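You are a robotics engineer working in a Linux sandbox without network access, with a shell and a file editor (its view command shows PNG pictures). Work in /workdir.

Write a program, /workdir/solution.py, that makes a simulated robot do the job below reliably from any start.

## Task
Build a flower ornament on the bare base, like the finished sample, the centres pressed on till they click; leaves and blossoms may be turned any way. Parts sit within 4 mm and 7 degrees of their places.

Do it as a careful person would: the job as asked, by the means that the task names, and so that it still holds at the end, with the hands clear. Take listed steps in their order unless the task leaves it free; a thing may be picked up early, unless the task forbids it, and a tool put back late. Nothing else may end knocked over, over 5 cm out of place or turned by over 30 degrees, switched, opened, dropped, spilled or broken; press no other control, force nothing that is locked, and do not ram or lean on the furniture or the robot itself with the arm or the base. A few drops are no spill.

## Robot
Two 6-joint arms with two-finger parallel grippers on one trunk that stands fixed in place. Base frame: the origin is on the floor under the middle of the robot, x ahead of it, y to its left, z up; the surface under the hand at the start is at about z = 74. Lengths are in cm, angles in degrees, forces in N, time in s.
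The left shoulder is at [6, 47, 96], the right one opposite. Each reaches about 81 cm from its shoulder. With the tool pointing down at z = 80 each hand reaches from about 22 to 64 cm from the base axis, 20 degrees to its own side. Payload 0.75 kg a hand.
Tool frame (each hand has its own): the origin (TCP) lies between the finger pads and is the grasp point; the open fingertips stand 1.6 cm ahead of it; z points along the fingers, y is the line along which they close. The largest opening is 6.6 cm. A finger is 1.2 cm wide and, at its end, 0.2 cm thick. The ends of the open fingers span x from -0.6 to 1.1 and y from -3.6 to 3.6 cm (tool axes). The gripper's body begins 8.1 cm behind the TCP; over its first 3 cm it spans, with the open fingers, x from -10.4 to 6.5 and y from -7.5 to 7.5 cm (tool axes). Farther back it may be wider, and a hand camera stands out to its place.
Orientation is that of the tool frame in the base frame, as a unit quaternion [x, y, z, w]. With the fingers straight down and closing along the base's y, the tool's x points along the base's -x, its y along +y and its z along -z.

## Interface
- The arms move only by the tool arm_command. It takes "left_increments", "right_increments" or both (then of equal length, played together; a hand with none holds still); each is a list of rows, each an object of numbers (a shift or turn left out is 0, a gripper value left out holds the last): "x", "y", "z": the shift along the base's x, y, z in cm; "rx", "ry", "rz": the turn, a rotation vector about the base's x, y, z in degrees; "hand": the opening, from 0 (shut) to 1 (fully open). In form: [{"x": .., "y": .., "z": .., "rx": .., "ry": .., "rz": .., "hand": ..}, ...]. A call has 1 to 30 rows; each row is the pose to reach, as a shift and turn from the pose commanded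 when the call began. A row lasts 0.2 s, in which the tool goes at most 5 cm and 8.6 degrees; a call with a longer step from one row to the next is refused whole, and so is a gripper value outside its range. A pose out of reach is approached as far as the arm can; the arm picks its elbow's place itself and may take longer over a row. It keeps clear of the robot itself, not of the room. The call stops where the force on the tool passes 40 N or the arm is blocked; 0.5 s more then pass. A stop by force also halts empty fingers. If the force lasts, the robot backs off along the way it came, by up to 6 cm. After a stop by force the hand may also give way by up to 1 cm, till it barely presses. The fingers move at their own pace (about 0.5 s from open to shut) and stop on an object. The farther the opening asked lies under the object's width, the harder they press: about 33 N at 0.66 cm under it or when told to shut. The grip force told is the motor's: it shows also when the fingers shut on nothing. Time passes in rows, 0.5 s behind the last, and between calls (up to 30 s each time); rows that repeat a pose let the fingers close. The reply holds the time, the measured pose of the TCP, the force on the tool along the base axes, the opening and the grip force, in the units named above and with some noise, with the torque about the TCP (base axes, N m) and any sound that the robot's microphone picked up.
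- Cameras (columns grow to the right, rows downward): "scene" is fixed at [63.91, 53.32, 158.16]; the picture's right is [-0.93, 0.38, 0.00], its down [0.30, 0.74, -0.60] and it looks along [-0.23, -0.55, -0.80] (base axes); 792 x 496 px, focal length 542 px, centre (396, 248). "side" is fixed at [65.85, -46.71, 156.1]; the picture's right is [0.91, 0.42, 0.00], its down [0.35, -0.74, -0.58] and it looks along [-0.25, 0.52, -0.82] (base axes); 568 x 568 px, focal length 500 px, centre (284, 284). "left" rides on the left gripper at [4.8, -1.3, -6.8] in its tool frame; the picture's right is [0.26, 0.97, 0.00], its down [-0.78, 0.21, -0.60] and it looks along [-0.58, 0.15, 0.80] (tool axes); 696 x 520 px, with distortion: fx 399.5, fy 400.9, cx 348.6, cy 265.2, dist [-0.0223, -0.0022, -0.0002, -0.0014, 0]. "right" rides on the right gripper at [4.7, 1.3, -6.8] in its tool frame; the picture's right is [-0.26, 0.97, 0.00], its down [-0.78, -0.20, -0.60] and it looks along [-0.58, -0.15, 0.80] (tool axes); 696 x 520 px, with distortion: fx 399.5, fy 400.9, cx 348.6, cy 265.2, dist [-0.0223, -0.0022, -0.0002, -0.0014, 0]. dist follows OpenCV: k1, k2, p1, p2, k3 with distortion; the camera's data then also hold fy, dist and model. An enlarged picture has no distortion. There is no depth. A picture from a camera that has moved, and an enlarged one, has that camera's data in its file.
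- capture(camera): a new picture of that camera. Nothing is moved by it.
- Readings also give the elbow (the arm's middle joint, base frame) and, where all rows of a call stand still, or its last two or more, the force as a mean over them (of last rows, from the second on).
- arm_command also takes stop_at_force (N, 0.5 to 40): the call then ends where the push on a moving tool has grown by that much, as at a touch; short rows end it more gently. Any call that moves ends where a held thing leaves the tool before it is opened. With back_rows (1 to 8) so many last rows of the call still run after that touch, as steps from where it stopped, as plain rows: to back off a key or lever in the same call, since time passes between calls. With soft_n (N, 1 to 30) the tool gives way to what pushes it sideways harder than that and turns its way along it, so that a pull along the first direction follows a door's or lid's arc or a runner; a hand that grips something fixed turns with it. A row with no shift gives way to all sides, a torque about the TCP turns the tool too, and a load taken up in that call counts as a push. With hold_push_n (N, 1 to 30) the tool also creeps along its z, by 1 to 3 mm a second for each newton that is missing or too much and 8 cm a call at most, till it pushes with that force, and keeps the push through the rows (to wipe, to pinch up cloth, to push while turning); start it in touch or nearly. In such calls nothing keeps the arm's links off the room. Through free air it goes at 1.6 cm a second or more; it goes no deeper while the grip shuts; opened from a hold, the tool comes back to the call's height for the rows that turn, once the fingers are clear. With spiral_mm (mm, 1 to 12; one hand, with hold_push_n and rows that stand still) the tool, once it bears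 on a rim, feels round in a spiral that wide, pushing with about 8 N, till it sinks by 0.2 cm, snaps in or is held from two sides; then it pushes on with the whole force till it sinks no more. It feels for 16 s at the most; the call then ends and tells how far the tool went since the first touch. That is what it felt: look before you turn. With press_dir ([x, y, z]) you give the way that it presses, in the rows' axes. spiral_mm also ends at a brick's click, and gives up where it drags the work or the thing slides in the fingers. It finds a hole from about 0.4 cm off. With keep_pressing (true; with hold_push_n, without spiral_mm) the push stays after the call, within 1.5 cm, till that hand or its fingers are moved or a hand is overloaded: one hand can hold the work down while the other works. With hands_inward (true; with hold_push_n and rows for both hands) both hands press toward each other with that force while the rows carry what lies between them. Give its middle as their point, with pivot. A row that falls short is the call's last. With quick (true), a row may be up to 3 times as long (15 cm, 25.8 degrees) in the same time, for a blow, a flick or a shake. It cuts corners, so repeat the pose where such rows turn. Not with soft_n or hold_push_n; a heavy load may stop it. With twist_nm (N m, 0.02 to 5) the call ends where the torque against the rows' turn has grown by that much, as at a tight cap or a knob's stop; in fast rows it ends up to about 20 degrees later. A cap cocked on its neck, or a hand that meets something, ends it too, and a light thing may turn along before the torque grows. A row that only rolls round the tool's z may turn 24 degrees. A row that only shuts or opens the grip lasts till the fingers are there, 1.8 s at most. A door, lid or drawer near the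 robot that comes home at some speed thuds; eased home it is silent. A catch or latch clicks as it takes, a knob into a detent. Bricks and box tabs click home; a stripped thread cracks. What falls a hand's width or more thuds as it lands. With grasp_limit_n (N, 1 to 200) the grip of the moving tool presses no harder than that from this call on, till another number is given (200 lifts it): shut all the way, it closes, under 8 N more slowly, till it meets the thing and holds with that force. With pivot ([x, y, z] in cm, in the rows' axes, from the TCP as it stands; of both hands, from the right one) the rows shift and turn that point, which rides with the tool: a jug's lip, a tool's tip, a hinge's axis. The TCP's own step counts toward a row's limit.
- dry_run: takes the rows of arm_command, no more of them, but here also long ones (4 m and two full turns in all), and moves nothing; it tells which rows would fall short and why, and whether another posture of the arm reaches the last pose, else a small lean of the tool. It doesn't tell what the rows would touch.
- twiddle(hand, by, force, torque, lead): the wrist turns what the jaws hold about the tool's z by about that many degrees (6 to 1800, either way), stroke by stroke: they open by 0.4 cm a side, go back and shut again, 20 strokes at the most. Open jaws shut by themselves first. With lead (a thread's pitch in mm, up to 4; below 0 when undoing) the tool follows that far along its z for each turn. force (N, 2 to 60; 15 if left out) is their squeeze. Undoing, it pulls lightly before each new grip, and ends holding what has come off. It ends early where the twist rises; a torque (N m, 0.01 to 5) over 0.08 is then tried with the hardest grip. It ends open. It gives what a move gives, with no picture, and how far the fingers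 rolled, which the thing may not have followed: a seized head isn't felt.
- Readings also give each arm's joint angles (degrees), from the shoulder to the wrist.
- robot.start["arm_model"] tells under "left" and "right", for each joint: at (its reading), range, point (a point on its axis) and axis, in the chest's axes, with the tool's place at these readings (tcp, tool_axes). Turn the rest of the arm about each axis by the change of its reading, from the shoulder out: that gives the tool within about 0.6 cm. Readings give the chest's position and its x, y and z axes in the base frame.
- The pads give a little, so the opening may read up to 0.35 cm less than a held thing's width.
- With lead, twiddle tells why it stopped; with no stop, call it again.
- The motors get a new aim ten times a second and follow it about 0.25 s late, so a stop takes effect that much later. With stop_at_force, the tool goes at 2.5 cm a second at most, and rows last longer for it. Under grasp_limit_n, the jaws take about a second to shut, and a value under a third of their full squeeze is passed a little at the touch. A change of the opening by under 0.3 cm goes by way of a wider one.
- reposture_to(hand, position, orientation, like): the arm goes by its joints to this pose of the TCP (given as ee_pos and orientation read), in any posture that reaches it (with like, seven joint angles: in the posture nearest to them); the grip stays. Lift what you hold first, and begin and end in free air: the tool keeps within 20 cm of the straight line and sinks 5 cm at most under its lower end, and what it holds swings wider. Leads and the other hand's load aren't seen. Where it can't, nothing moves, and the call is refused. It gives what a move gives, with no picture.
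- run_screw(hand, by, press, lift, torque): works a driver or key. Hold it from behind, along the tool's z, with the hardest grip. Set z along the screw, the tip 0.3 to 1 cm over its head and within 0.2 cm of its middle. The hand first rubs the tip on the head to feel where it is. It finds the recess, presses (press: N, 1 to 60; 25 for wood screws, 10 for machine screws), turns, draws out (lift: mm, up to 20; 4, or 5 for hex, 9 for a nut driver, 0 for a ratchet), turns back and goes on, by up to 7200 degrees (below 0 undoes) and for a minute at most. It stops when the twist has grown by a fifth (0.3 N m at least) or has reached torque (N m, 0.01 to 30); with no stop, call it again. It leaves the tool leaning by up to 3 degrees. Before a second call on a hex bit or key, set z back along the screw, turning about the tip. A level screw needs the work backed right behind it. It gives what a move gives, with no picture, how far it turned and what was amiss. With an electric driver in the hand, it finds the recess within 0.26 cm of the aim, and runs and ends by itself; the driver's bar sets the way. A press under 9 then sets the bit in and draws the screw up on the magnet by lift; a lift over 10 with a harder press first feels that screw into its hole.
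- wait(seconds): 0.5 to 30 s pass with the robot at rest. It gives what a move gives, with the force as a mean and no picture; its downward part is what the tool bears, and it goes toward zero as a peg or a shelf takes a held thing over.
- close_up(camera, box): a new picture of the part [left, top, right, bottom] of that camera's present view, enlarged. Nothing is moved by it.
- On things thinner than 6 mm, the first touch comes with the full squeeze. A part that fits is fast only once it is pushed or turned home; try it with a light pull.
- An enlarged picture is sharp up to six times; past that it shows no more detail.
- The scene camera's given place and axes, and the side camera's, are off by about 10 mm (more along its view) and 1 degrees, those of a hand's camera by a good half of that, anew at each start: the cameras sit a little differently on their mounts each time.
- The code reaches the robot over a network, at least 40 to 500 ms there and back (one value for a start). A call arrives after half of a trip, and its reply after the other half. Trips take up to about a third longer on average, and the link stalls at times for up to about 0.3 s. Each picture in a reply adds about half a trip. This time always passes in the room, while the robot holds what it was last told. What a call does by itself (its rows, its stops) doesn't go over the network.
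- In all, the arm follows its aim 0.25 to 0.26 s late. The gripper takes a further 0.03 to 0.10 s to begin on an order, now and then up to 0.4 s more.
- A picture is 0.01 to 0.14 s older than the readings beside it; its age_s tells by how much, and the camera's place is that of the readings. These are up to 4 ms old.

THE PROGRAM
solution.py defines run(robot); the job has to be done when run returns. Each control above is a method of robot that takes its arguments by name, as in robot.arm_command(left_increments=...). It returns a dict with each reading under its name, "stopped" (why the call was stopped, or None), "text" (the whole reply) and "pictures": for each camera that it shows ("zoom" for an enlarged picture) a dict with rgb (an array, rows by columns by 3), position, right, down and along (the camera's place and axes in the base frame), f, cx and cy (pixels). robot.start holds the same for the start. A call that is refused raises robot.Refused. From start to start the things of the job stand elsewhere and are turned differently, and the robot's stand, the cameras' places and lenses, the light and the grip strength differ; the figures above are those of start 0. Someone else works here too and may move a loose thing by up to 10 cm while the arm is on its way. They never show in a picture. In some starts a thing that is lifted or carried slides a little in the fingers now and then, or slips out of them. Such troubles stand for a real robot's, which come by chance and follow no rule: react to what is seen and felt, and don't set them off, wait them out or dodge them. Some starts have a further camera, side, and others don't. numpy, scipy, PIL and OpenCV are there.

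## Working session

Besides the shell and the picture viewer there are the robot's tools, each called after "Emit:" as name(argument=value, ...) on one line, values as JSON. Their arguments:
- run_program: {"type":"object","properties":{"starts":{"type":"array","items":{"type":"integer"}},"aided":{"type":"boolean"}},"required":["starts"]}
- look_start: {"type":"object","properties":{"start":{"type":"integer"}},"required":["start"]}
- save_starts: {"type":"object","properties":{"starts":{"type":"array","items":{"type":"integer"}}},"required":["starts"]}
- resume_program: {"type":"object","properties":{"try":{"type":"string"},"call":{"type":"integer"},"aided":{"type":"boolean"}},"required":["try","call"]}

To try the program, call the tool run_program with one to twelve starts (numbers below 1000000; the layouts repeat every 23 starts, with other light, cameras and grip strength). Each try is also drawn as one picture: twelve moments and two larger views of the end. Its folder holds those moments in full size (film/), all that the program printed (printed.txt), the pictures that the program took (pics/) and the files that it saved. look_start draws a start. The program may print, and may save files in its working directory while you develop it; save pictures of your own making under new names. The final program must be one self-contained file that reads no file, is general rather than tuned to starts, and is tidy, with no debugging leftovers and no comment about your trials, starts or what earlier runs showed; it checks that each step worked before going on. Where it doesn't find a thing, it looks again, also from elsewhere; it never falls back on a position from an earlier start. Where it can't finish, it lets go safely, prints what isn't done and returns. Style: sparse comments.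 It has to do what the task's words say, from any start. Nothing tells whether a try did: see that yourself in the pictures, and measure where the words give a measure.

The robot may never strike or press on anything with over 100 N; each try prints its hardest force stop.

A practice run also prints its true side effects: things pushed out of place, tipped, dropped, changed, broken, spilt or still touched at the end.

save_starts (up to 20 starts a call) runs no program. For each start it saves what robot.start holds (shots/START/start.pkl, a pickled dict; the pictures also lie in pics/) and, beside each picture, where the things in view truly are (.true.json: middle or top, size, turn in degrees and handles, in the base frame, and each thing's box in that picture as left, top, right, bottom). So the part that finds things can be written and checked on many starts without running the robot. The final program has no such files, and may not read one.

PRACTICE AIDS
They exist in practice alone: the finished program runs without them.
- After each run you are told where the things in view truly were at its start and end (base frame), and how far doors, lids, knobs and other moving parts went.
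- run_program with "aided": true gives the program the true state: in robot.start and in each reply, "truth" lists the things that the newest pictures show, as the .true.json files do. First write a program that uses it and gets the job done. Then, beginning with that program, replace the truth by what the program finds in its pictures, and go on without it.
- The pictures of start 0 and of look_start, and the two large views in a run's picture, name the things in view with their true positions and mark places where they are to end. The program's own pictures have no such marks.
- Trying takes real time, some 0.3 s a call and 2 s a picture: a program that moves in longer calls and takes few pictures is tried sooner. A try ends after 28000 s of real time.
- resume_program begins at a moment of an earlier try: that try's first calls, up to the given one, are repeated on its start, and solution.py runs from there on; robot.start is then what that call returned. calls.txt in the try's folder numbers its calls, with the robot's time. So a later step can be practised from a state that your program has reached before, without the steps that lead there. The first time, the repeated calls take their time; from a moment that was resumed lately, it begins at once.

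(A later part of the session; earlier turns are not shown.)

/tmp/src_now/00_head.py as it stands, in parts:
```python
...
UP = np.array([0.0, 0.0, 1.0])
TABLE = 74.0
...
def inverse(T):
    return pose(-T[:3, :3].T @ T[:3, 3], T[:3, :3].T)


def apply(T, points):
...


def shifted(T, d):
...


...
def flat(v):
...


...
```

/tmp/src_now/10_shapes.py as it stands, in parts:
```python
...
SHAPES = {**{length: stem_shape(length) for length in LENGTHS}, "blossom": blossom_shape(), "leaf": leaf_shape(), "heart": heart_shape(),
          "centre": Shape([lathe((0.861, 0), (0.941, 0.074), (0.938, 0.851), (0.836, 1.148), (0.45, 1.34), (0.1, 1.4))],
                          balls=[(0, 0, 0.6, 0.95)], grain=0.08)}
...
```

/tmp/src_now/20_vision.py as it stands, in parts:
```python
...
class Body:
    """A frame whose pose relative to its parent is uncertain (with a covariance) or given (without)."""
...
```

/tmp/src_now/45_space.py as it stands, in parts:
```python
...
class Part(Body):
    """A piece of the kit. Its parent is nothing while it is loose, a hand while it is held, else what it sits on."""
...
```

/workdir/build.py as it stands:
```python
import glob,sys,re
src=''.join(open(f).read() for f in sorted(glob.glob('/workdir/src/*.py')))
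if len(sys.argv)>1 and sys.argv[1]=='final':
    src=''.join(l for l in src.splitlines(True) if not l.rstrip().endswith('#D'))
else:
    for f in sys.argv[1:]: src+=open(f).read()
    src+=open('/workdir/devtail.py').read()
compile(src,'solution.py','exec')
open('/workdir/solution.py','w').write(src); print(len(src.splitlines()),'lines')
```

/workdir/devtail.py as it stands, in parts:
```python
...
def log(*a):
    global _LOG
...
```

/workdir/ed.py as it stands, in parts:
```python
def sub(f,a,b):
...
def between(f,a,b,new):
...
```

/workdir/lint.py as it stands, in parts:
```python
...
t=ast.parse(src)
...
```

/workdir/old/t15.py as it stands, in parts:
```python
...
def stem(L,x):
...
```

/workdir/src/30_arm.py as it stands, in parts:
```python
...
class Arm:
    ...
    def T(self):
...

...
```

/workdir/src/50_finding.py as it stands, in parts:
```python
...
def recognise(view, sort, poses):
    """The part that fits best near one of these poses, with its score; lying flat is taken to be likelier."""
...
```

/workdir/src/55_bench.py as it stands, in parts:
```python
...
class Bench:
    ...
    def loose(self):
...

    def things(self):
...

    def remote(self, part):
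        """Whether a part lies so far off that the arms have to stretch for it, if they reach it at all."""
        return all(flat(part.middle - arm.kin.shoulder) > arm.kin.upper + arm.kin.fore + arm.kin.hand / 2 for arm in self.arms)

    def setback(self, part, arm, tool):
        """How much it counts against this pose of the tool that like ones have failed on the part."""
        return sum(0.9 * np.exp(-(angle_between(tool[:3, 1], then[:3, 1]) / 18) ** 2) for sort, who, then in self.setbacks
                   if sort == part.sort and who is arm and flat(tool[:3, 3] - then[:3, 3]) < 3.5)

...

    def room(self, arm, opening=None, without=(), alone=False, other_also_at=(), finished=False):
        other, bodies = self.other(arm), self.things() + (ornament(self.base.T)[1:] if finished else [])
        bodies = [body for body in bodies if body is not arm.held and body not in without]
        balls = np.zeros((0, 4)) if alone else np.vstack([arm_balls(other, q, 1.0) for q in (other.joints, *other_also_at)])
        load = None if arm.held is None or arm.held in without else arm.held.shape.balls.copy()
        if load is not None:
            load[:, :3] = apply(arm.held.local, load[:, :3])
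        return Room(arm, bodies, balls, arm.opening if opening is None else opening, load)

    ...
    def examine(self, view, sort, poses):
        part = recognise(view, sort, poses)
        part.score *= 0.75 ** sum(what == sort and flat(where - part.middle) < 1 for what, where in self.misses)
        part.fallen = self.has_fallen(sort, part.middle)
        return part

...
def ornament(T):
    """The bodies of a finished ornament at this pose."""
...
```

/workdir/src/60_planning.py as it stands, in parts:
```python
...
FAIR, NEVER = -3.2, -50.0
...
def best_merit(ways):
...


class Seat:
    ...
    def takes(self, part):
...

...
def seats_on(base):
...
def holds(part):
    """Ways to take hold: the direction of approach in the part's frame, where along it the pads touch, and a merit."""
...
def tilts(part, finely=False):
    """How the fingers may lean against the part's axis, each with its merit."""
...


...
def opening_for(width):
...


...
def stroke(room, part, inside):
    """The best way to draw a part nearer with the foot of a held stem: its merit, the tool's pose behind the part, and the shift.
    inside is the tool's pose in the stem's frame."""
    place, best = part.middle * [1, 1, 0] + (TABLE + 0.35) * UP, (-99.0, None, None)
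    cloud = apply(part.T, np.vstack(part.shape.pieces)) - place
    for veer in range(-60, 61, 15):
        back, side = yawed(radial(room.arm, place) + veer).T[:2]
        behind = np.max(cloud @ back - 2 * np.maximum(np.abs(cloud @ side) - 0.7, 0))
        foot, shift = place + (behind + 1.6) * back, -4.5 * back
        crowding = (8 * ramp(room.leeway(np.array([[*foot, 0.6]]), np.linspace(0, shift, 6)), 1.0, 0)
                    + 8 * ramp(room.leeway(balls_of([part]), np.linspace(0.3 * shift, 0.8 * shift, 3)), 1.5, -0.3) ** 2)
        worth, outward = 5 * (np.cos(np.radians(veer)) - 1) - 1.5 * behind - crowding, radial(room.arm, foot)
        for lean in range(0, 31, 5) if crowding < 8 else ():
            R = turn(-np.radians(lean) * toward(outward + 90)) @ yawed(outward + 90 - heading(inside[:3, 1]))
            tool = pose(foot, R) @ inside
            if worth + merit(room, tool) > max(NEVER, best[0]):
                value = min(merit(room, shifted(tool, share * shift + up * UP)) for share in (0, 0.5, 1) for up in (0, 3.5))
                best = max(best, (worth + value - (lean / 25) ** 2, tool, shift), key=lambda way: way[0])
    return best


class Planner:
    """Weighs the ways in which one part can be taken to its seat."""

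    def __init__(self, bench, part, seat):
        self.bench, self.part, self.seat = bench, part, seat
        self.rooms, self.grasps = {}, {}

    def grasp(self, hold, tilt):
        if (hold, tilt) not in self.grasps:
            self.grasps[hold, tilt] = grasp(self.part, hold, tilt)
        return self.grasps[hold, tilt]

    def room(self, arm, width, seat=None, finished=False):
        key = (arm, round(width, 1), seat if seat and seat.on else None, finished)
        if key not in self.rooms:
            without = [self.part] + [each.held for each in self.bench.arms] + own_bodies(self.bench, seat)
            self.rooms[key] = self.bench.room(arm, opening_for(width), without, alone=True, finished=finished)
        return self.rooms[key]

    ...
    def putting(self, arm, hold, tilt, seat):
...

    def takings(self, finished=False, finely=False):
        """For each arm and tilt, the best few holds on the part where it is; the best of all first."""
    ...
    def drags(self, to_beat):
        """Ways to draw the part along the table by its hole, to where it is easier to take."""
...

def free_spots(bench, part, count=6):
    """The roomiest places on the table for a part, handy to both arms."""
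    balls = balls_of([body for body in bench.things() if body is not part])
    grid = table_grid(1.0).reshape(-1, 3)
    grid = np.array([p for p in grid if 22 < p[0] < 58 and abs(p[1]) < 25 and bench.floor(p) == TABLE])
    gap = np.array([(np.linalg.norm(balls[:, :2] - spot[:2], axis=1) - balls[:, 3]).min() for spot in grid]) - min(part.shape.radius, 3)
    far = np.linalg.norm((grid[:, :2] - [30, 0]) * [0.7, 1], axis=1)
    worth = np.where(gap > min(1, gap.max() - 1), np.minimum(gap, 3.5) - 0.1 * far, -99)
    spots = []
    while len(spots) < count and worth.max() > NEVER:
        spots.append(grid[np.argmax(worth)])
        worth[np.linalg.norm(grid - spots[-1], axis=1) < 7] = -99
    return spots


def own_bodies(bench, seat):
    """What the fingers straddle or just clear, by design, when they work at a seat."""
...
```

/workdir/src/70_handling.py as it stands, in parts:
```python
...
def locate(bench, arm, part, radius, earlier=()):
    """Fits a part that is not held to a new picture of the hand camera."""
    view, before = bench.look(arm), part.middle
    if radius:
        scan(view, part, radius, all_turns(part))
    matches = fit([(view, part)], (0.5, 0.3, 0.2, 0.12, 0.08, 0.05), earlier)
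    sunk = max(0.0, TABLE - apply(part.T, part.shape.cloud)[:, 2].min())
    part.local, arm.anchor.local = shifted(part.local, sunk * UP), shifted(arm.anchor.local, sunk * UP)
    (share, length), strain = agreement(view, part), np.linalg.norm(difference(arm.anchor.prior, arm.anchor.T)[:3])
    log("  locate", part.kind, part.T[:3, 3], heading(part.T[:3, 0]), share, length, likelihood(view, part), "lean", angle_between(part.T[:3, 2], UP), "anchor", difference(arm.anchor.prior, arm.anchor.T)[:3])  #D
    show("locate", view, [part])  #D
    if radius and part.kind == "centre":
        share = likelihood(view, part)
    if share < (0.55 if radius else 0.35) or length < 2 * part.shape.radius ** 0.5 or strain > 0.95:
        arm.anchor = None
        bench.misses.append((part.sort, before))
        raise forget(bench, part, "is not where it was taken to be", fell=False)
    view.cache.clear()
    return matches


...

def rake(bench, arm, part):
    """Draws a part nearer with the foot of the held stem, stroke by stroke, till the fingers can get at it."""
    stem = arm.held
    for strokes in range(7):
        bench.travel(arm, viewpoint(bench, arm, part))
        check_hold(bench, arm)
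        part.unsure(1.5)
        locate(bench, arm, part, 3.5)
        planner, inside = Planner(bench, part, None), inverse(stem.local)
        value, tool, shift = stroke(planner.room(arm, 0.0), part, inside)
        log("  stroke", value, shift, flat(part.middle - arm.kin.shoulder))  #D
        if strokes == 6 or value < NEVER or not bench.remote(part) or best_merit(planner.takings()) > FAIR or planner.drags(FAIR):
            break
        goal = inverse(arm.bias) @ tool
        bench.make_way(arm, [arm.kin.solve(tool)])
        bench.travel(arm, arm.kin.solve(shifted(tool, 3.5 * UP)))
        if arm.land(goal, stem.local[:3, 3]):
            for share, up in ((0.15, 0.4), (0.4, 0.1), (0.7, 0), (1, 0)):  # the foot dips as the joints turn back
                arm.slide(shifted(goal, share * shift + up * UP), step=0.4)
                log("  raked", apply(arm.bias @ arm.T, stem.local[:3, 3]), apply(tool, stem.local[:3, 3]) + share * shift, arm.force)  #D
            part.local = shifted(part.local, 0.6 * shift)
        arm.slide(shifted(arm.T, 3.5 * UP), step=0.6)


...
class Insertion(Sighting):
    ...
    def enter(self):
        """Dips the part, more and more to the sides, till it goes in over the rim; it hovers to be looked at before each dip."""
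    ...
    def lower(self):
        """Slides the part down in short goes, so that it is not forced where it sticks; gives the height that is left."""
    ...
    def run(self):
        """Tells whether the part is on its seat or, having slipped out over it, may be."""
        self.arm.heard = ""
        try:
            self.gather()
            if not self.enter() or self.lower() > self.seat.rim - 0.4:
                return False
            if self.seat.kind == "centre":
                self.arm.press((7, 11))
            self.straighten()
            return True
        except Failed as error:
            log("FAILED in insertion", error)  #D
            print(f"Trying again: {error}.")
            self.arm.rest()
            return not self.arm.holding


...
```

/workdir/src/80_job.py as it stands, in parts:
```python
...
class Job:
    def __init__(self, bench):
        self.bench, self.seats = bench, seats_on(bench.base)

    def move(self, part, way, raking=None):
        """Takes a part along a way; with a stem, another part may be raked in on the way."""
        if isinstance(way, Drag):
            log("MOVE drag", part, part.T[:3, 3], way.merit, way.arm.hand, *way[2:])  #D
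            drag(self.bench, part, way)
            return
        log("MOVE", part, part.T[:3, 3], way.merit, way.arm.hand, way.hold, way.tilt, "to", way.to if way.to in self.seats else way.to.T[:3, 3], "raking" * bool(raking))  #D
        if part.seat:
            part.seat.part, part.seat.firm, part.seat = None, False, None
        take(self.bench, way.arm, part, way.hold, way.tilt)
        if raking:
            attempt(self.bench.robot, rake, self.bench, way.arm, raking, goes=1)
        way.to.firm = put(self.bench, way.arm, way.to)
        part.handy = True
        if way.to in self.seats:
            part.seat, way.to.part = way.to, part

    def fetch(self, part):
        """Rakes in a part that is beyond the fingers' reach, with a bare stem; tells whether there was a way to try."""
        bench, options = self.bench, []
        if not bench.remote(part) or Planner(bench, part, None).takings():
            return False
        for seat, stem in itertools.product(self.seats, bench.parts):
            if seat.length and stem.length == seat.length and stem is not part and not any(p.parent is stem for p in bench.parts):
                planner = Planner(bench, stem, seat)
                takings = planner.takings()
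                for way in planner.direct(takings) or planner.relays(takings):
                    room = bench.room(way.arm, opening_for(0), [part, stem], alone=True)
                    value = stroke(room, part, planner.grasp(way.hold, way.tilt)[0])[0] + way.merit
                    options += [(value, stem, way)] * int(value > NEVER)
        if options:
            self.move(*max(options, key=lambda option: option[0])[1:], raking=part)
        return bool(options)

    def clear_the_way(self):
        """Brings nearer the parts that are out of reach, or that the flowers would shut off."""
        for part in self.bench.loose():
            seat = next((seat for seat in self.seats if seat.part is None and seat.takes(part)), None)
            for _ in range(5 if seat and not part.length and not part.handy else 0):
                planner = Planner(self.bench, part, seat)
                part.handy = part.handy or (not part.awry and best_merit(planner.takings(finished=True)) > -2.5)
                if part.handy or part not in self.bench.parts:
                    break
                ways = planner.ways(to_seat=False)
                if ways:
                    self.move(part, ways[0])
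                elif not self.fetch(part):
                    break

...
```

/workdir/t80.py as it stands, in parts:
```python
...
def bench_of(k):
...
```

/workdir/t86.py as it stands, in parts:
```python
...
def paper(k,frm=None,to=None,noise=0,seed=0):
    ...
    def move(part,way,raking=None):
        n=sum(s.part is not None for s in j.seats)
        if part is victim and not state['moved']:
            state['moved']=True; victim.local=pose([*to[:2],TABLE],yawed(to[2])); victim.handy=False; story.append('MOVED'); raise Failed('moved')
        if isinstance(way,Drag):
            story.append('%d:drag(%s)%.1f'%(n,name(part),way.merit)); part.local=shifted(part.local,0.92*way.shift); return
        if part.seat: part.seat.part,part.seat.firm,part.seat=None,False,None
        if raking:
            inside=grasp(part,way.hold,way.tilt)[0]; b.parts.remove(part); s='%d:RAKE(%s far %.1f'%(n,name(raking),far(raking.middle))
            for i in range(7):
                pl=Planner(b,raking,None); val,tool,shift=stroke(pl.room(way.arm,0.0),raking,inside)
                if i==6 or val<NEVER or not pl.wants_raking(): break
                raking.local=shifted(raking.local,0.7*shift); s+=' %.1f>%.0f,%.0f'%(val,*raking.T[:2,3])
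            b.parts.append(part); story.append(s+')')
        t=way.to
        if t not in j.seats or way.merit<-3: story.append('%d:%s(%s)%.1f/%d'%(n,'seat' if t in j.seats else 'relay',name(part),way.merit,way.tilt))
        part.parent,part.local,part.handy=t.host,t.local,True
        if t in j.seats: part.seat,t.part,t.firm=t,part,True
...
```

```bash
cd /workdir && cat src/50_finding.py && cat src/45_space.py | sed -n 1,130p
```

```text
# ---------------------------------------------------------------- finding things in a view

def table_grid(step, far=78.0):
    x, y = np.meshgrid(np.arange(15, far, step), np.arange(-45, 45, step), indexing="ij")
    return np.stack([x, y, np.full(x.shape, TABLE)], -1)


def laid_out(view, image, points):
    """What a picture shows at a grid of points, and which of them it has in view."""
    uv, depth = view.project(points)
    seen = view.inside(uv, 2) & (depth > 3)
    return pick_pixels(image, uv) * seen, seen


def peaks(score, least, apart, most):
    score, found = score.copy(), []
    while len(found) < most and score.max() > least:
        i, j = np.unravel_index(np.argmax(score), score.shape)
        found.append((i, j))
        cv2.circle(score, (int(j), int(i)), int(apart), -1.0, -1)
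    return found


def frame_mean(values, seen, inner, outer):
    """The mean of what is seen between two squares round each cell, with these half widths in cells."""
    def total(layer, half):
        return cv2.boxFilter(np.float32(layer), -1, (2 * half + 1,) * 2, normalize=False, borderType=cv2.BORDER_CONSTANT) if half else 0
    area = (2 * outer + 1) ** 2 - (inner > 0) * (2 * inner + 1) ** 2
    return (total(values * seen, outer) - total(values * seen, inner)) / np.maximum(total(seen, outer) - total(seen, inner), 0.5 * area)


def bar_guesses(view, colour, length, width, height):
    """Rough poses of the long things of this colour and size that lie in a view, clear of its blockers."""
    step = 0.5 if width > 4 else 0.25
    grid, n = table_grid(step, 98) + 0.65 * height * UP, int((length / 2 + 4) / step)
    like = laid_out(view, view.likeness(colour), grid)[0]
    eye, lit = view.camera.T[:3, 3], like > 0.2
    like[lit] *= ~hidden(view, None, grid[lit] + (eye - grid[lit]) * BASE_TOP / (eye[2] - TABLE))
    around, yaws, scores = np.moveaxis(np.mgrid[-n:n + 1, -n:n + 1], 0, -1) * step, np.arange(0, 180, 5), []
    for yaw in yaws:
        out = (np.abs(around @ yawed(yaw)[:2, :2]) - [length / 2, width / 2]).max(-1)
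        top, rim = out < 0, (out > 2 * step) & (out < 6 * step)
        scores.append(cv2.filter2D(like, -1, np.float32(top / top.sum() - 0.7 * rim / rim.sum()), borderType=cv2.BORDER_CONSTANT))
    best, score, found = np.argmax(scores, 0), np.max(scores, 0), []
    while score.max() > 0.25 and len(found) < 3:
        k = np.unravel_index(np.argmax(score), score.shape)
        found.append(pose([*grid[k][:2], TABLE], yawed(yaws[best[k]])))
        score[np.all(np.abs(apply(inverse(found[-1]), grid)[..., :2]) < [0.85 * length, max(width, 3)], -1)] = 0
    return found


def slab_guesses(view):
    view = copy.copy(view)
    view.blockers = []
    return bar_guesses(view, "clay", *BASE.block)


def on_table(T):
    return pose([*T[:2, 3], TABLE], yawed(heading(T[:3, 0])))


def colour_at(view, image, points):
    values, seen = laid_out(view, image, np.asarray(points)[None])
    return float(values.sum() / max(seen.sum(), 1))


def hole_darkness(view, T):
    spots = np.vstack([ring(0.25, BASE_TOP, *hole, n=6) for hole, _, _ in FLOWERS])
    return -colour_at(view, np.log(view.rgb.max(2) + 0.02), apply(T, spots))


def bloom(view, T):
    """How much of the finished flowers shows on a slab at this pose."""
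    return np.mean([colour_at(view, view.likeness(colour), apply(T, ring(1.9, FOOT + length - 1, *hole)))
                    for hole, length, colour in FLOWERS if colour != "white"])


def spots_of(view, kind, colour, length):
    """Poses on the table where the colour stands out in a patch of the part's size."""
    if length:
        return bar_guesses(view, colour, length, 1.2, 1.1)
    inner, outer = {"blossom": (7, 13), "leaf": (4, 11), "heart": (5, 11), "centre": (2, 7)}[kind]
    grid = table_grid(0.25) + 0.7 * UP
    like, seen = laid_out(view, view.likeness(colour), grid)
    rays = grid - view.camera.T[:3, 3]
    far = np.linalg.norm(rays, axis=2)
    seen &= (rays[..., 2] < -0.3 * far) & (view.f > 4 * far)

    def contrast(layer):
        return frame_mean(layer, seen, 0, inner) - frame_mean(layer, seen, outer, outer + 3)

    if colour == "white":
        light = np.log(laid_out(view, view.rgb.min(2), grid)[0] + 0.02) + 0.7
        lit_around = np.max([np.roll(frame_mean(light, seen, 0, 3), np.int32(17 * toward(a)[:2]), (0, 1)) for a in range(0, 360, 45)], 0)
        score = (frame_mean(like, seen, 0, inner) > 0.4) * (1.5 * contrast(light) + frame_mean(light, seen, 0, inner) - lit_around)
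    else:
        score = contrast(like)
    return [pose(grid[k] - 0.7 * UP) for k in peaks(score * seen, 0.33, outer, 3 if kind == "blossom" else 8)]


def stem_spots(views):
    """Places where most views show something green and upright."""
    grid, votes, count = table_grid(0.25), 0, 0.4
    for view in views:
        levels = [laid_out(view, view.likeness("green"), grid + z * UP) for z in np.linspace(BASE_TOP + 0.5, 8.3, 5)]
        seen = np.all([s for _, s in levels], 0)
        votes, count = votes + seen * np.mean([like for like, _ in levels], 0) ** 2, count + seen
        view.cache.clear()
    return [grid[k] for k in peaks(cv2.GaussianBlur(np.float32(votes / count), (0, 0), 1.5), 0.3, 13, 12)]


def varied(options, count):
    """Of (worth, direction, thing), a few things of high worth whose directions differ."""
    chosen = []
    while options and len(chosen) < count:
        _, taken, best = max(options, key=lambda option: option[0])
        chosen.append(best)
        options = [(worth * (1 - 0.8 * np.exp(-(wrap(side - taken, 180) / 20) ** 2)), side, thing)
                   for worth, side, thing in options if thing is not best]
    return chosen


def views_round(views, spot):
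    """A few views that show a stem at this spot large, and from different sides."""
    options = []
    for view in views:
        uv, depth = view.project(spot + np.outer([BASE_TOP, 16], UP))
        if view.inside(uv, 5).all() and depth.min() > 5:
            options.append((flat(uv[0] - uv[1]) ** 0.5, heading(spot - view.camera.T[:3, 3]), view))
    return varied(options, 5)


def all_turns(part):
    return np.arange(-PERIOD[part.kind] / 2, PERIOD[part.kind] / 2, 12) if PERIOD[part.kind] else (0,)


def mean_agreement(views, body, around=None):
    """The agreement over several views, and the longest stretch of outline that one of them shows."""
    shares, lengths = np.transpose([agreement(view, body, around) for view in views])
    return float(shares @ lengths / (lengths.sum() + 1e-6)), float(lengths.max())


def likelihood(view, part):
    """How sure it is that a view shows this part just here, from 0 to 1."""
    share, length = agreement(view, part)
    if part.kind == "centre":
        top = apply(part.T, np.vstack([ring(0.2, 1.3, n=4), ring(0.7, 1.1, n=8)]))
        top = top[~hidden(view, part, top)]
        share *= len(top) > 3 and ramp(colour_at(view, np.maximum(view.likeness("yellow"), view.likeness("glare")), top), 0.5, 0.9)
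    return share * min(1, length / (4 * part.shape.radius))


def attitudes(kind):
    """How a part may lie after a fall."""
    if kind == "stem":
        return [yawed(end) @ turn([0, np.radians(lean), 0]) for end in (0, 180) for lean in (88, 73, 103)]
    leans, step = ((90,), 15) if kind == "centre" else ((25, 50, 75), 45)
    return [np.eye(3)] + [turn(np.radians(lean) * toward(a)) for lean in leans for a in range(0, 360, step)]


def recognise(view, sort, poses):
    """The part that fits best near one of these poses, with its score; lying flat is taken to be likelier."""
    parts = [Part(*sort, T) for T in poses]
    values = {part: scan(view, part, 1.3, all_turns(part)) - 0.1 * part.awry for part in parts}
    for part in sorted(parts, key=values.get)[-4:]:
        if values[part] > 0.3:
            fit([(view, part)], (0.5, 0.4)[:2 * part.awry] + (0.3, 0.2, 0.12, 0.08))
            px = view.f / view.project(part.middle)[1]
            part.score = likelihood(view, part) * min(1, 0.5 + px / 22) * (1 - 0.07 * part.awry)
    part = max(parts, key=lambda part: part.score)  #D
    log("  spot", part, part.middle, heading(part.T[:3, 0]), angle_between(part.T[:3, 2], UP), view.f / view.project(part.middle)[1], part.score)  #D
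    return max(parts, key=lambda part: part.score)


# ---------------------------------------------------------------- keeping clear

class Part(Body):
    """A piece of the kit. Its parent is nothing while it is loose, a hand while it is held, else what it sits on."""

    def __init__(self, kind, colour, length, T):
        super().__init__(T, None, None, SHAPES[length or kind], colour)
        self.kind, self.length, self.sort = kind, length, (kind, colour, length)
        self.score, self.seat, self.handy, self.fallen = 0.0, None, False, False
        self.unsure(0.6)

    def __str__(self):
        return f"the {self.length} cm stem" if self.length else f"the {self.colour} {self.kind}"

    @property
    def awry(self):
        return self.T[2, 2] < 0.99

    @property
    def middle(self):
        return apply(self.T, self.shape.middle)

    def unsure(self, shift):
        """Lets the next fit move the part along what it stands on, or freely if it has fallen."""
        turning = 10 if PERIOD[self.kind] else 0.1
        if self.awry or self.fallen:
            self.assume(self.local, doubt(shift, (10, 10, turning), self.shape.middle))
        else:
            self.assume(self.local, doubt((shift, shift, 0.07), (0.5, 0.5, turning)))


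def resting(shape, place, R):
    """The pose of a shape that lies at a place, turned so."""
    return pose(place - R @ shape.middle * [1, 1, 0] - (shape.cloud @ R[2]).min() * UP, R)


def covers(block, points, margin=0.0):
    """Which points lie over or under a block."""
    return np.all(np.abs(apply(inverse(block.T), points)[..., :2]) < np.array(block.shape.block[:2]) / 2 + margin, -1)


def balls_of(bodies):
    return np.vstack([np.column_stack([apply(b.T, b.shape.balls[:, :3]), b.shape.balls[:, 3]]) for b in bodies])


def arm_balls(arm, joints, room):
    tool, points, _ = arm.kin.frames(joints)
    hand = ([(0, y, -9.2, 3.2) for y in (-5.5, -2, 2, 5.5)] + [(x, 0, -10.3, 3.0) for x in (-5, -8.5)] + [(4.7, 0, -7.3, 2.4)]
            + [(0, 0, z, 4.0) for z in (-13.5, -17, -20.5)]
            + [(0.3, s * (arm.opening / 2 + 0.55 * r), z, r) for s in (1, -1)
               for z, r in ((1, 0.7), (-0.4, 1.2), (-2.4, 1.9), (-5.2, 2.8))])
    hand = np.array(hand)
    links = np.vstack([np.linspace(points[1], points[2], 6), np.linspace(points[2], points[3], 7)])
    return np.vstack([np.column_stack([apply(tool, hand[:, :3]), hand[:, 3] + room]),
                      np.column_stack([links, np.full(len(links), 4.5 + room)])])


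def segment_distance(points, a, b):
    t = np.clip((points - a) @ (b - a) / ((b - a) @ (b - a)), 0, 1)
    return np.linalg.norm(points - a - t[:, None] * (b - a), axis=1)


class Room:
    """What one arm has to keep clear of, with its fingers so far open and this load (balls in the tool frame)."""

    def __init__(self, arm, bodies, more_balls, opening, load=None):
        self.arm, self.balls, self.load = arm, np.vstack([balls_of(bodies), more_balls]), load
        low, high, self.pad = hand_boxes(opening, arm.kin.side)
        self.middle, self.half = (low + high)[:, None] / 2, (high - low)[:, None] / 2
        self.corners = corners(low, high).reshape(-1, 3)
        blocks = [body for body in bodies if body.shape.block]
        self.sizes = np.array([body.shape.block for body in blocks])[:, None] / 2
        self.blocks = np.array([inverse(body.T @ pose(body.shape.block[2] / 2 * UP)) for body in blocks])

    def over(self, points):
        """How far each point is from the table and the blocks."""
        local = points @ self.blocks[:, :3, :3].transpose(0, 2, 1) + self.blocks[:, None, :3, 3]
        return np.minimum((np.abs(local) - self.sizes).max(2).min(0), points[:, 2] - TABLE)

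    def clearance(self, joints, working=False):
        """The least distance to anything; working fingers may come right down to the table and the blocks."""
        tool, points, _ = self.arm.kin.frames(joints)
        local = apply(inverse(tool), self.balls[:, :3])
        near = ((local - [0, 0, -8]) ** 2).sum(1) < 400
        local, radius = local[near], self.balls[near, 3]
        out = np.maximum(np.abs(local - self.middle) - self.half, 0)
        gaps = (np.sqrt((out * out).sum(2)) - radius).min(1, initial=9)
        floor = self.over(apply(tool, self.corners)).reshape(-1, 8).min(1)
        floor[-1] += 0.35  # the camera is a cube that turns a flat side down
        if working:
            floor[:8] = 4 * floor[:8] + 0.8
        least = [5.0, (np.minimum(gaps, floor) - self.pad).min(),
                 (segment_distance(self.balls[:, :3], points[2], points[3]) - self.balls[:, 3]).min() - 5]
        if self.load is not None:
            least.append((np.linalg.norm(local - self.load[:, None, :3], axis=2) - radius - self.load[:, 3:]).min(initial=9))
            least.append((self.over(apply(tool, self.load[:, :3])) - self.load[:, 3]).min())
        return float(min(least))

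    def leeway(self, balls, shifts):
        """How near these balls come to the things when they are shifted so, seen from above."""
        apart = balls[:, None, :2] - self.balls[:, :2]
        return min((np.linalg.norm(apart + shift[:2], axis=2) - balls[:, 3:] - self.balls[:, 3]).min() for shift in shifts)

    def free(self, a, b, start, goal):
        """Whether the way between two postures is clear; less room is asked near the ends of the whole route."""
        n = int(np.abs(b - a) @ [55, 50, 45, 15, 20, 10] / 1.8) + 2
        for i in sorted(range(1, n + 1), key=lambda i: -(i & -i)):
            joints = a + (b - a) * i / n
            place = self.arm.kin.forward(joints)[:3, 3]
            wanted = min([2.2] + [room - 0.3 + 0.12 * np.linalg.norm(place - end) for end, room in (start, goal)])
            if self.clearance(joints) < wanted:
                return False
        return True

    def way_out(self, joints):
        """Small steps of single joints that lead up and away from what is close."""
        kin, path = self.arm.kin, [joints]
        steps = np.vstack([np.eye(6), -np.eye(6), np.zeros(6)]) * [0.02, 0.02, 0.025, 0.05, 0.04, 0.06]

        def worth(q):
            return 0.3 * kin.forward(q)[2, 3] - 4 * np.exp(-self.clearance(q)) + 0.1 * ease(kin, q, 0)

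        while len(path) < 20 and (len(path) < 6 or self.clearance(path[-1]) < 3):
            path.append(max(path[-1] + steps, key=worth))
        return path[1:]

    def route(self, a, b):
        """Postures to pass between a and b, or None."""
```

```bash
cd /workdir && cp -r src old/src_035b && cat > x15.py <<'EOF'
from ed import *
sub('70','''            if not self.enter() or self.lower() > self.seat.rim - 0.4:''','''            if not self.enter() or self.lower() > self.seat.rim - (1.3 if self.part.length else 0.4):''')
sub('45','''    def unsure(self, shift):''','''    @property
    def sunk(self):
        """How far into the table the part would reach as it is taken to lie."""
        return max(0.0, TABLE - apply(self.T, self.shape.cloud)[:, 2].min())

    def unsure(self, shift):''')
sub('70','''    sunk = max(0.0, TABLE - apply(part.T, part.shape.cloud)[:, 2].min())
    part.local, arm.anchor.local = shifted(part.local, sunk * UP), shifted(arm.anchor.local, sunk * UP)
''','''    part.local, arm.anchor.local = shifted(part.local, part.sunk * UP), shifted(arm.anchor.local, part.sunk * UP)
''')
sub('55','''        part = recognise(view, sort, poses)
''','''        part = recognise(view, sort, poses)
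        ray = view.camera.T[:3, 3] - part.middle
        part.local = shifted(part.local, part.sunk * ray / ray[2])
''')
between('55','    def remote(self, part):','    def setback(','')
sub('55','''alone=False, other_also_at=(), finished=False):
        other, bodies = self.other(arm), self.things() + (ornament(self.base.T)[1:] if finished else [])
        bodies = [body for body in bodies if body is not arm.held and body not in without]
''','''alone=False, other_also_at=(), more=()):
        other, bodies = self.other(arm), [body for body in (*self.things(), *more) if body is not arm.held and body not in without]
''')
sub('60','''    """Weighs the ways in which one part can be taken to its seat."""

    def __init__(self, bench, part, seat):
        self.bench, self.part, self.seat = bench, part, seat
''','''    """Weighs the ways in which one part can be taken to its seat, among the things as they are, less some and with more."""

    def __init__(self, bench, part, seat=None, less=(), more=()):
        self.bench, self.part, self.seat, self.less, self.more = bench, part, seat, less, more
''')
sub('60','''            without = [self.part] + [each.held for each in self.bench.arms] + own_bodies(self.bench, seat)
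            self.rooms[key] = self.bench.room(arm, opening_for(width), without, alone=True, finished=finished)
''','''            without = [self.part, *self.less, *own_bodies(self.bench, seat)] + [each.held for each in self.bench.arms]
            more = [*self.more, *(ornament(self.bench.base.T)[1:] if finished else ())]
            self.rooms[key] = self.bench.room(arm, opening_for(width), without, alone=True, more=more)
''')
sub('60','''def free_spots(bench, part, count=6):''','''def prospect(bench, part, stop=None, shift=0 * UP):
    """The best merit of getting at a part that is shifted so: next, with a stem put at this stop, or else last of all."""
    moved = Part(*part.sort, shifted(part.T, shift))
    soon = Planner(bench, moved, less=[part], more=[Body(stop.T, shape=SHAPES[stop.length])] if stop else [])
    best = best_merit(soon.takings() + Planner(bench, moved, less=bench.loose()).takings(finished=True, finely=True))
    return best if best > FAIR else max(best, best_merit(soon.drags(best)))


def free_spots(bench, part, count=6):''')
sub('60','''    for veer in range(-60, 61, 15):
        back, side =''','''    for veer in range(-60, 61, 15) if flat(place - room.arm.kin.shoulder) > room.arm.kin.upper + room.arm.kin.fore else ():
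        back, side =''')
sub('70','''def rake(bench, arm, part):
    """Draws a part nearer with the foot of the held stem, stroke by stroke, till the fingers can get at it."""''','''def rake(bench, arm, part, stop):
    """Draws a part nearer with the foot of the held stem, which is bound for a stop, till the fingers can get at the part."""''')
sub('70','''        planner, inside = Planner(bench, part, None), inverse(stem.local)
        value, tool, shift = stroke(planner.room(arm, 0.0), part, inside)
        log("  stroke", value, shift, flat(part.middle - arm.kin.shoulder))  #D
        if strokes == 6 or value < NEVER or not bench.remote(part) or best_merit(planner.takings()) > FAIR or planner.drags(FAIR):
            break
''','''        value, tool, shift = stroke(Planner(bench, part).room(arm, 0.0), part, inverse(stem.local))
        now = prospect(bench, part, stop)
        log("  stroke", value, shift, flat(part.middle - arm.kin.shoulder), now)  #D
        if strokes == 6 or value < NEVER or now > FAIR or now > prospect(bench, part, stop, 0.7 * shift):
            break
''')
sub('80','''        self.bench, self.seats = bench, seats_on(bench.base)''','''        self.bench, self.seats, self.rakings = bench, seats_on(bench.base), 0''')
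sub('80','''rake, self.bench, way.arm, raking, goes=1)''','''rake, self.bench, way.arm, raking, way.to, goes=1)''')
sub('80','''        if not bench.remote(part) or Planner(bench, part, None).takings():''','''        if part.length or self.rakings > 5 or prospect(bench, part) > NEVER:''')
sub('80','''        if options:
            self.move(''','''        if options:
            self.rakings += 1
            self.move(''')
EOF
cat ed.py; python3 x15.py && python3 build.py && python3 lint.py; grep -n "def setback" -B6 src/55_bench.py; grep -n "finished" src/*.py | cut -c1-170
sed -i 's/if i==6 or val<NEVER or not pl.wants_raking(): break/now=prospect(b,raking,way.to); s+="[%.1f]"%now\n                if i==6 or val<NEVER or now>FAIR or now>prospect(b,raking,way.to,0.7*shift): break/' t86.py
(python3 t86.py 19 6 7 9 0 1 2 3 4 5 8 10 > a.txt 2>&1 &) ; (python3 t86.py '13:55,6>61.8,0.5,10' 11 12 13 14 15 16 17 18 20 21 22 > b.txt 2>&1 &); sleep 240; cat a.txt b.txt
```

```text
def sub(f,a,b):
    f='/workdir/src/'+[x for x in sorted(__import__('os').listdir('/workdir/src')) if x.startswith(f)][0] if f[0].isdigit() else f
    s=open(f).read(); assert s.count(a)==1,(f,a,s.count(a)); open(f,'w').write(s.replace(a,b))
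def between(f,a,b,new):
    f='/workdir/src/'+[x for x in sorted(__import__('os').listdir('/workdir/src')) if x.startswith(f)][0]
    s=open(f).read(); i=s.index(a); j=s.index(b,i) if b else len(s); open(f,'w').write(s[:i]+new+s[j:])
2756 lines
unused global _
unused global _
unused global _
unused global _
unused global _
unused global _
unused global _
undefined set()
lines 2673 longest [135, 135, 136, 136, 136, 136, 136, 137, 137, 137] over 140: 0
28-    def loose(self):
29-        return [part for part in self.parts if part.parent is None]
30-
31-    def things(self):
32-        return [body for body in (self.stand, self.base, self.rack) if body] + self.pegs + self.sample + self.parts
33-
34:    def setback(self, part, arm, tool):
src/50_finding.py:75:    """How much of the finished flowers shows on a slab at this pose."""
src/55_bench.py:410:    """The bodies of a finished ornament at this pose."""
src/60_planning.py:161:    def room(self, arm, width, seat=None, finished=False):
src/60_planning.py:162:        key = (arm, round(width, 1), seat if seat and seat.on else None, finished)
src/60_planning.py:165:            more = [*self.more, *(ornament(self.bench.base.T)[1:] if finished else ())]
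src/60_planning.py:169:    def taking(self, arm, hold, tilt, T, finished):
src/60_planning.py:170:        """The merit of a hold on the part at a pose, as things stand or with the ornament finished."""
src/60_planning.py:172:        room = self.room(arm, width, None, finished)
src/60_planning.py:184:    def takings(self, finished=False, finely=False):
src/60_planning.py:188:            found = [(self.taking(arm, hold, tilt, self.part.T, finished) + hold[2] + liking, hold) for hold in holds(self.part)]
src/60_planning.py:191:        return ranked(ways) if best_merit(ways) > -4.5 or finely or finished or self.part.awry else self.takings(finely=True)
src/60_planning.py:261:    best = best_merit(soon.takings() + Planner(bench, moved, less=bench.loose()).takings(finished=True, finely=True))
src/80_job.py:50:                part.handy = part.handy or (not part.awry and best_merit(planner.takings(finished=True)) > -2.5)
src/80_job.py:137:    print("Not done: " + ", ".join(left) + "." if left else "The ornament is finished.")
L19 18 2:relay(c@62,-6)-3.1/37 11:relay(c@62,2)-4.8/48 15:relay(l@60,12)-2.4/26 17:relay(c@57,18)-2.2/26 ok 59s
L6 18 2:relay(c@57,2)-2.9/32 3:relay(c@56,8)-3.8/32 ok 45s
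L7 18 2:drag(l@63,-6)-3.2 2:relay(l@64,-12)-4.0/32 2:relay(b@68,-21)-2.7/32 13:relay(c@59,19)-2.2/26 15:relay(l@46,17)-2.3/19 17:relay(c@57,6)-2.6/26 ok 82s
L9 18 2:relay(c@59,1)-4.1/37 13:relay(c@42,20)-2.3/19 ok 46s
L13 18 MOVED 2:RAKE(c@62,0 far 72.6[-50.0] -1.6>59,-2[-50.0] -3.0>59,-5[-50.0] -3.0>59,-8[-50.0] -3.9>58,-11[-50.0] -4.8>59,-14[-4.1] -6.4>59,-17[-2.3]) 3:relay(c@59,-17)-3.6/10 3:relay(b@63,-16)-2.7/32 15:relay(l@62,9)-2.7/32 ok 67s
L11 18 0:relay(h@56,-31)-2.6/19 2:drag(l@69,12)-2.8 2:relay(l@69,18)-3.9/37 10:seat(13.6@54,15)-3.1/63 13:relay(c@57,22)-2.2/26 ok 43s
L12 18 ok 25s
L13 18 2:relay(c@55,6)-6.3/37 2:relay(b@63,-16)-2.4/26 15:relay(l@62,9)-2.7/32 ok 33s
L14 18 ok 18s
L15 18 1:relay(h@20,-9)-2.8/32 ok 42s
```

```bash
cd /workdir && sleep 150; cat a.txt b.txt | tail -n +5 | grep -v "^L1[1-5] "; cat > t87.py <<'EOF'
from t80 import *
for k,at in ((13,(55,6)),(19,(62,1.5)),(6,(56,8)),(9,(59,1)),(7,(57,6))):
    b=bench_of(k); p=min(b.parts,key=lambda p:flat(p.T[:2,3]-at))
    f=lambda w:[(round(x.merit,1),x.arm.hand,x.tilt) for x in w[:2]]
    print(k,p.T[:2,3],'now',f(Planner(b,p).takings()),'later',f(Planner(b,p,less=b.loose()).takings(True,True)),'bare',f(Planner(b,p,less=b.loose()).takings()))
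EOF
python3 t87.py
```

```text
L0 18 2:relay(l@63,11)-2.9/32 2:relay(c@60,-7)-3.5/32 ok 40s
L1 18 2:relay(l@64,9)-3.6/37 ok 26s
L2 18 2:relay(l@58,-6)-2.5/32 13:relay(c@52,20)-2.2/26 ok 37s
L3 18 5:relay(c@55,24)-2.2/26 13:relay(c@54,19)-2.2/26 ok 47s
L16 18 0:relay(h@61,-8)-3.3/32 2:relay(l@62,7)-3.5/32 2:relay(c@62,-2)-4.3/42 ok 41s
L17 18 1:relay(h@61,7)-3.9/32 ok 33s
L18 18 2:relay(l@58,1)-3.8/32 ok 31s
L20 18 2:drag(l@67,-7)-2.5 2:relay(l@64,-13)-3.7/32 2:relay(c@63,3)-4.8/42 2:relay(l@61,19)-3.8/10 ok 39s
13 [55.04  6.45] now [(np.float64(-6.8), 'left', 37), (np.float64(-6.9), 'left', 36)] later [(np.float64(-1.4), 'left', 34), (np.float64(-1.5), 'left', 35)] bare [(np.float64(-0.9), 'left', 26), (np.float64(-1.3), 'left', 32)]
19 [62.13  1.54] now [] later [(np.float64(-3.7), 'left', 47), (np.float64(-4.0), 'left', 48)] bare [(np.float64(-3.2), 'left', 42), (np.float64(-4.0), 'left', 48)]
6 [55.99  8.42] now [] later [(np.float64(-1.5), 'left', 23), (np.float64(-1.5), 'left', 24)] bare [(np.float64(-1.6), 'left', 26), (np.float64(-1.7), 'left', 19)]
9 [58.81  1.  ] now [(np.float64(-3.2), 'left', 37), (np.float64(-3.6), 'left', 42)] later [] bare [(np.float64(-2.4), 'left', 37), (np.float64(-3.1), 'left', 42)]
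7 [57.29  6.02] now [] later [(np.float64(-0.5), 'left', 27), (np.float64(-0.5), 'left', 28)] bare [(np.float64(-0.3), 'left', 26), (np.float64(-0.3), 'left', 32)]
```

```bash
cd /workdir && cat > x16.py <<'EOF'
from ed import *
between('60','def prospect(','def free_spots(','''def last_of_all(bench, part):
    """The best merit of taking a part once all the others are on the ornament."""
    return best_merit(Planner(bench, part, less=bench.loose()).takings(finished=True, finely=True))


def prospect(bench, part, stop=None, shift=0 * UP):
    """The best merit of getting at a part that is shifted so: next, with a stem put at this stop, or else last of all."""
    moved = Part(*part.sort, shifted(part.T, shift))
    soon = Planner(bench, moved, less=[part], more=[Body(stop.T, shape=SHAPES[stop.length])] if stop else [])
    best = max(best_merit(soon.takings()), last_of_all(bench, moved))
    return best if best > FAIR else max(best, best_merit(soon.drags(best)))


''')
sub('80','''                if part.handy or part not in self.bench.parts:
''','''                if part.handy or part not in self.bench.parts or best_merit(planner.takings()) < min(FAIR, last_of_all(self.bench, part)):
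''')
EOF
python3 x16.py && python3 build.py && python3 lint.py | tail -2; cat > t88.py <<'EOF'
# can each seat still be filled when all the other flowers are finished?
from t80 import *
for k in range(int(sys.argv[1]),23,2):
    b=bench_of(k); j=Job(b); out=[]
    for s in j.seats:
        p=next(p for p in b.parts if s.takes(p)); p.parent,p.local,p.seat,s.part=s.host,s.local,s,p
    for i,s in enumerate(j.seats):
        above=[t.part for t in j.seats[i+1:] if s.kind!='heart' and t.on is (s if s.length else s.on)]
        pl=Planner(b,s.part,s,less=above)
        m=max(pl.putting(arm,hold,tilt,s)+hold[2]+lk for arm in b.arms for tilt,lk in tilts(s.part) for hold in holds(s.part)[:1 if s.turns else None])
        out.append('%s%.1f'%(s.kind[0],m))
    print(k,*out,flush=True)
EOF
tail -n 4 a.txt; tail -n 2 b.txt; python3 t88.py 0
```

```text
2761 lines
undefined set()
lines 2678 longest [135, 136, 136, 136, 136, 136, 137, 137, 137, 138] over 140: 0
L1 18 2:relay(l@64,9)-3.6/37 ok 26s
L2 18 2:relay(l@58,-6)-2.5/32 13:relay(c@52,20)-2.2/26 ok 37s
L3 18 5:relay(c@55,24)-2.2/26 13:relay(c@54,19)-2.2/26 ok 47s
L4 18 2:relay(b@66,-8)-3.4/37 13:relay(c@39,24)-2.2/19 ok 28s
L20 18 2:drag(l@67,-7)-2.5 2:relay(l@64,-13)-3.7/32 2:relay(c@63,3)-4.8/42 2:relay(l@61,19)-3.8/10 ok 39s
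L21 18 0:drag(h@63,-2)-3.3 0:relay(h@63,-4)-4.0/37 2:drag(l@63,8)-2.3 2:relay(l@63,11)-3.4/26 2:relay(l@65,-11)-4.1/32 ok 38s
0 h-0.6 h-1.1 s-0.5 l-3.0 b-2.4 c-1.2 s-0.1 l-0.0 b-0.0 c-0.0 s-0.0 l-0.0 b-0.0 c-0.0 s-0.0 l-0.3 b-0.3 c-0.2
2 h-0.6 h-1.2 s-0.6 l-3.1 b-0.1 c-0.0 s-0.1 l-0.0 b-0.0 c-0.0 s-0.1 l-0.0 b-0.0 c-0.0 s-0.0 l-0.0 b-0.0 c-0.0
4 h-0.7 h-1.1 s-0.5 l-3.0 b-2.2 c-1.2 s-0.1 l-0.0 b-0.0 c-0.0 s-0.1 l-0.0 b-0.0 c-0.0 s-0.0 l-0.2 b-0.2 c-0.1
6 h-0.6 h-1.2 s-0.6 l-3.0 b-0.2 c-0.0 s-0.1 l-0.0 b-0.0 c-0.0 s-0.1 l-0.0 b-0.0 c-0.0 s-0.0 l-0.1 b-0.1 c-0.0
8 h-0.6 h-1.2 s-0.6 l-3.1 b-0.1 c-0.0 s-0.1 l-0.0 b-0.0 c-0.0 s-0.1 l-0.0 b-0.0 c-0.0 s-0.0 l-0.1 b-0.1 c-0.1
10 h-0.7 h-1.1 s-0.5 l-2.7 b-2.2 c-1.4 s-0.1 l-0.0 b-0.0 c-0.0 s-0.0 l-0.0 b-0.0 c-0.0 s-0.0 l-0.0 b-0.0 c-0.0
12 h-99.0 h-2.9 s-0.7 l-4.0 b-0.1 c-0.0 s-0.1 l-0.0 b-0.0 c-0.0 s-0.1 l-0.0 b-0.0 c-0.0 s-0.0 l-0.0 b-0.0 c-0.0
14 h-0.7 h-1.1 s-0.5 l-3.1 b-1.5 c-0.5 s-0.1 l-0.0 b-0.0 c-0.0 s-0.0 l-0.0 b-0.0 c-0.0 s-0.0 l-0.0 b-0.0 c-0.0
16 h-0.6 h-1.1 s-0.5 l-3.0 b-2.4 c-1.2 s-0.1 l-0.0 b-0.0 c-0.0 s-0.0 l-0.0 b-0.0 c-0.0 s-0.0 l-0.3 b-0.3 c-0.2
18 h-0.6 h-1.2 s-0.6 l-3.1 b-0.1 c-0.0 s-0.1 l-0.0 b-0.0 c-0.0 s-0.1 l-0.0 b-0.0 c-0.0 s-0.0 l-0.1 b-0.1 c-0.1
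20 h-0.7 h-1.1 s-0.5 l-3.0 b-2.3 c-1.2 s-0.1 l-0.0 b-0.0 c-0.0 s-0.0 l-0.0 b-0.0 c-0.0 s-0.0 l-0.1 b-0.1 c-0.1
22 h-0.6 h-1.4 s-0.5 l-2.8 b-0.3 c-0.0 s-0.0 l-0.3 b-0.4 c-0.3 s-0.1 l-0.0 b-0.0 c-0.0 s-0.0 l-0.1 b-0.1 c-0.1
```

```bash
cd /workdir; ps aux | grep "t8[0-9]" | grep -v grep | wc -l; tail -n 3 a.txt; tail -n 2 b.txt; sed -n 28,62p src/80_job.py; (python3 t86.py 13 19 20 > a.txt 2>&1 &) ; python3 t86.py 6 7 9; sleep 10; cat a.txt
```

```text
0
L5 18 1:relay(h@64,-6)-3.5/37 2:relay(l@66,10)-4.0/42 10:relay(13.6@53,13)-3.0/38 13:relay(c@40,19)-2.2/26 ok 43s
L8 18 2:relay(b@58,-1)-3.7/37 13:relay(c@61,21)-2.2/26 ok 35s
L10 18 2:relay(l@62,5)-3.5/42 ok 25s
L21 18 0:drag(h@63,-2)-3.3 0:relay(h@63,-4)-4.0/37 2:drag(l@63,8)-2.3 2:relay(l@63,11)-3.4/26 2:relay(l@65,-11)-4.1/32 ok 38s
L22 18 0:relay(h@67,-21)-3.0/37 2:relay(l@65,-11)-3.9/37 2:relay(c@64,-4)-4.1/42 13:relay(c@57,9)-2.2/26 ok 51s
        bench, options = self.bench, []
        if part.length or self.rakings > 5 or prospect(bench, part) > NEVER:
            return False
        for seat, stem in itertools.product(self.seats, bench.parts):
            if seat.length and stem.length == seat.length and stem is not part and not any(p.parent is stem for p in bench.parts):
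                planner = Planner(bench, stem, seat)
                takings = planner.takings()
                for way in planner.direct(takings) or planner.relays(takings):
                    room = bench.room(way.arm, opening_for(0), [part, stem], alone=True)
                    value = stroke(room, part, planner.grasp(way.hold, way.tilt)[0])[0] + way.merit
                    options += [(value, stem, way)] * int(value > NEVER)
        if options:
            self.rakings += 1
            self.move(*max(options, key=lambda option: option[0])[1:], raking=part)
        return bool(options)

    def clear_the_way(self):
        """Brings nearer the parts that are out of reach, or that the flowers would shut off."""
        for part in self.bench.loose():
            seat = next((seat for seat in self.seats if seat.part is None and seat.takes(part)), None)
            for _ in range(5 if seat and not part.length and not part.handy else 0):
                planner = Planner(self.bench, part, seat)
                part.handy = part.handy or (not part.awry and best_merit(planner.takings(finished=True)) > -2.5)
                if part.handy or part not in self.bench.parts or best_merit(planner.takings()) < min(FAIR, last_of_all(self.bench, part)):
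                    break
                ways = planner.ways(to_seat=False)
                if ways:
                    self.move(part, ways[0])
                elif not self.fetch(part):
                    break

    def look_for(self, seat):
        """Searches the table if no part for a seat is known, or if a part has just gone missing."""
        bench = self.bench
        if bench.last_seen is not None or not any(seat.takes(part) for part in bench.parts):
L6 18 2:relay(c@57,2)-2.9/32 3:relay(c@56,8)-3.8/32 ok 44s
L7 18 2:drag(l@63,-6)-3.2 2:relay(l@64,-12)-4.0/32 2:relay(b@68,-21)-2.7/32 13:relay(c@59,19)-2.2/26 15:relay(l@46,17)-2.3/19 17:relay(c@57,6)-2.6/26 ok 70s
L9 18 2:relay(c@59,1)-4.1/37 13:relay(c@42,20)-2.3/19 ok 45s
L13 18 2:relay(b@63,-16)-2.4/26 5:relay(c@59,14)-2.2/26 15:relay(l@62,9)-2.7/32 17:relay(c@55,6)-3.3/37 ok 52s
L19 18 2:relay(c@62,-6)-3.1/37 13:relay(c@57,18)-2.2/26 15:relay(l@60,12)-2.4/26 17:relay(c@62,2)-4.8/48 ok 48s
L20 18 2:drag(l@67,-7)-2.5 2:relay(l@64,-13)-3.7/32 2:relay(c@63,3)-4.8/42 2:relay(l@61,19)-3.8/10 ok 47s
```

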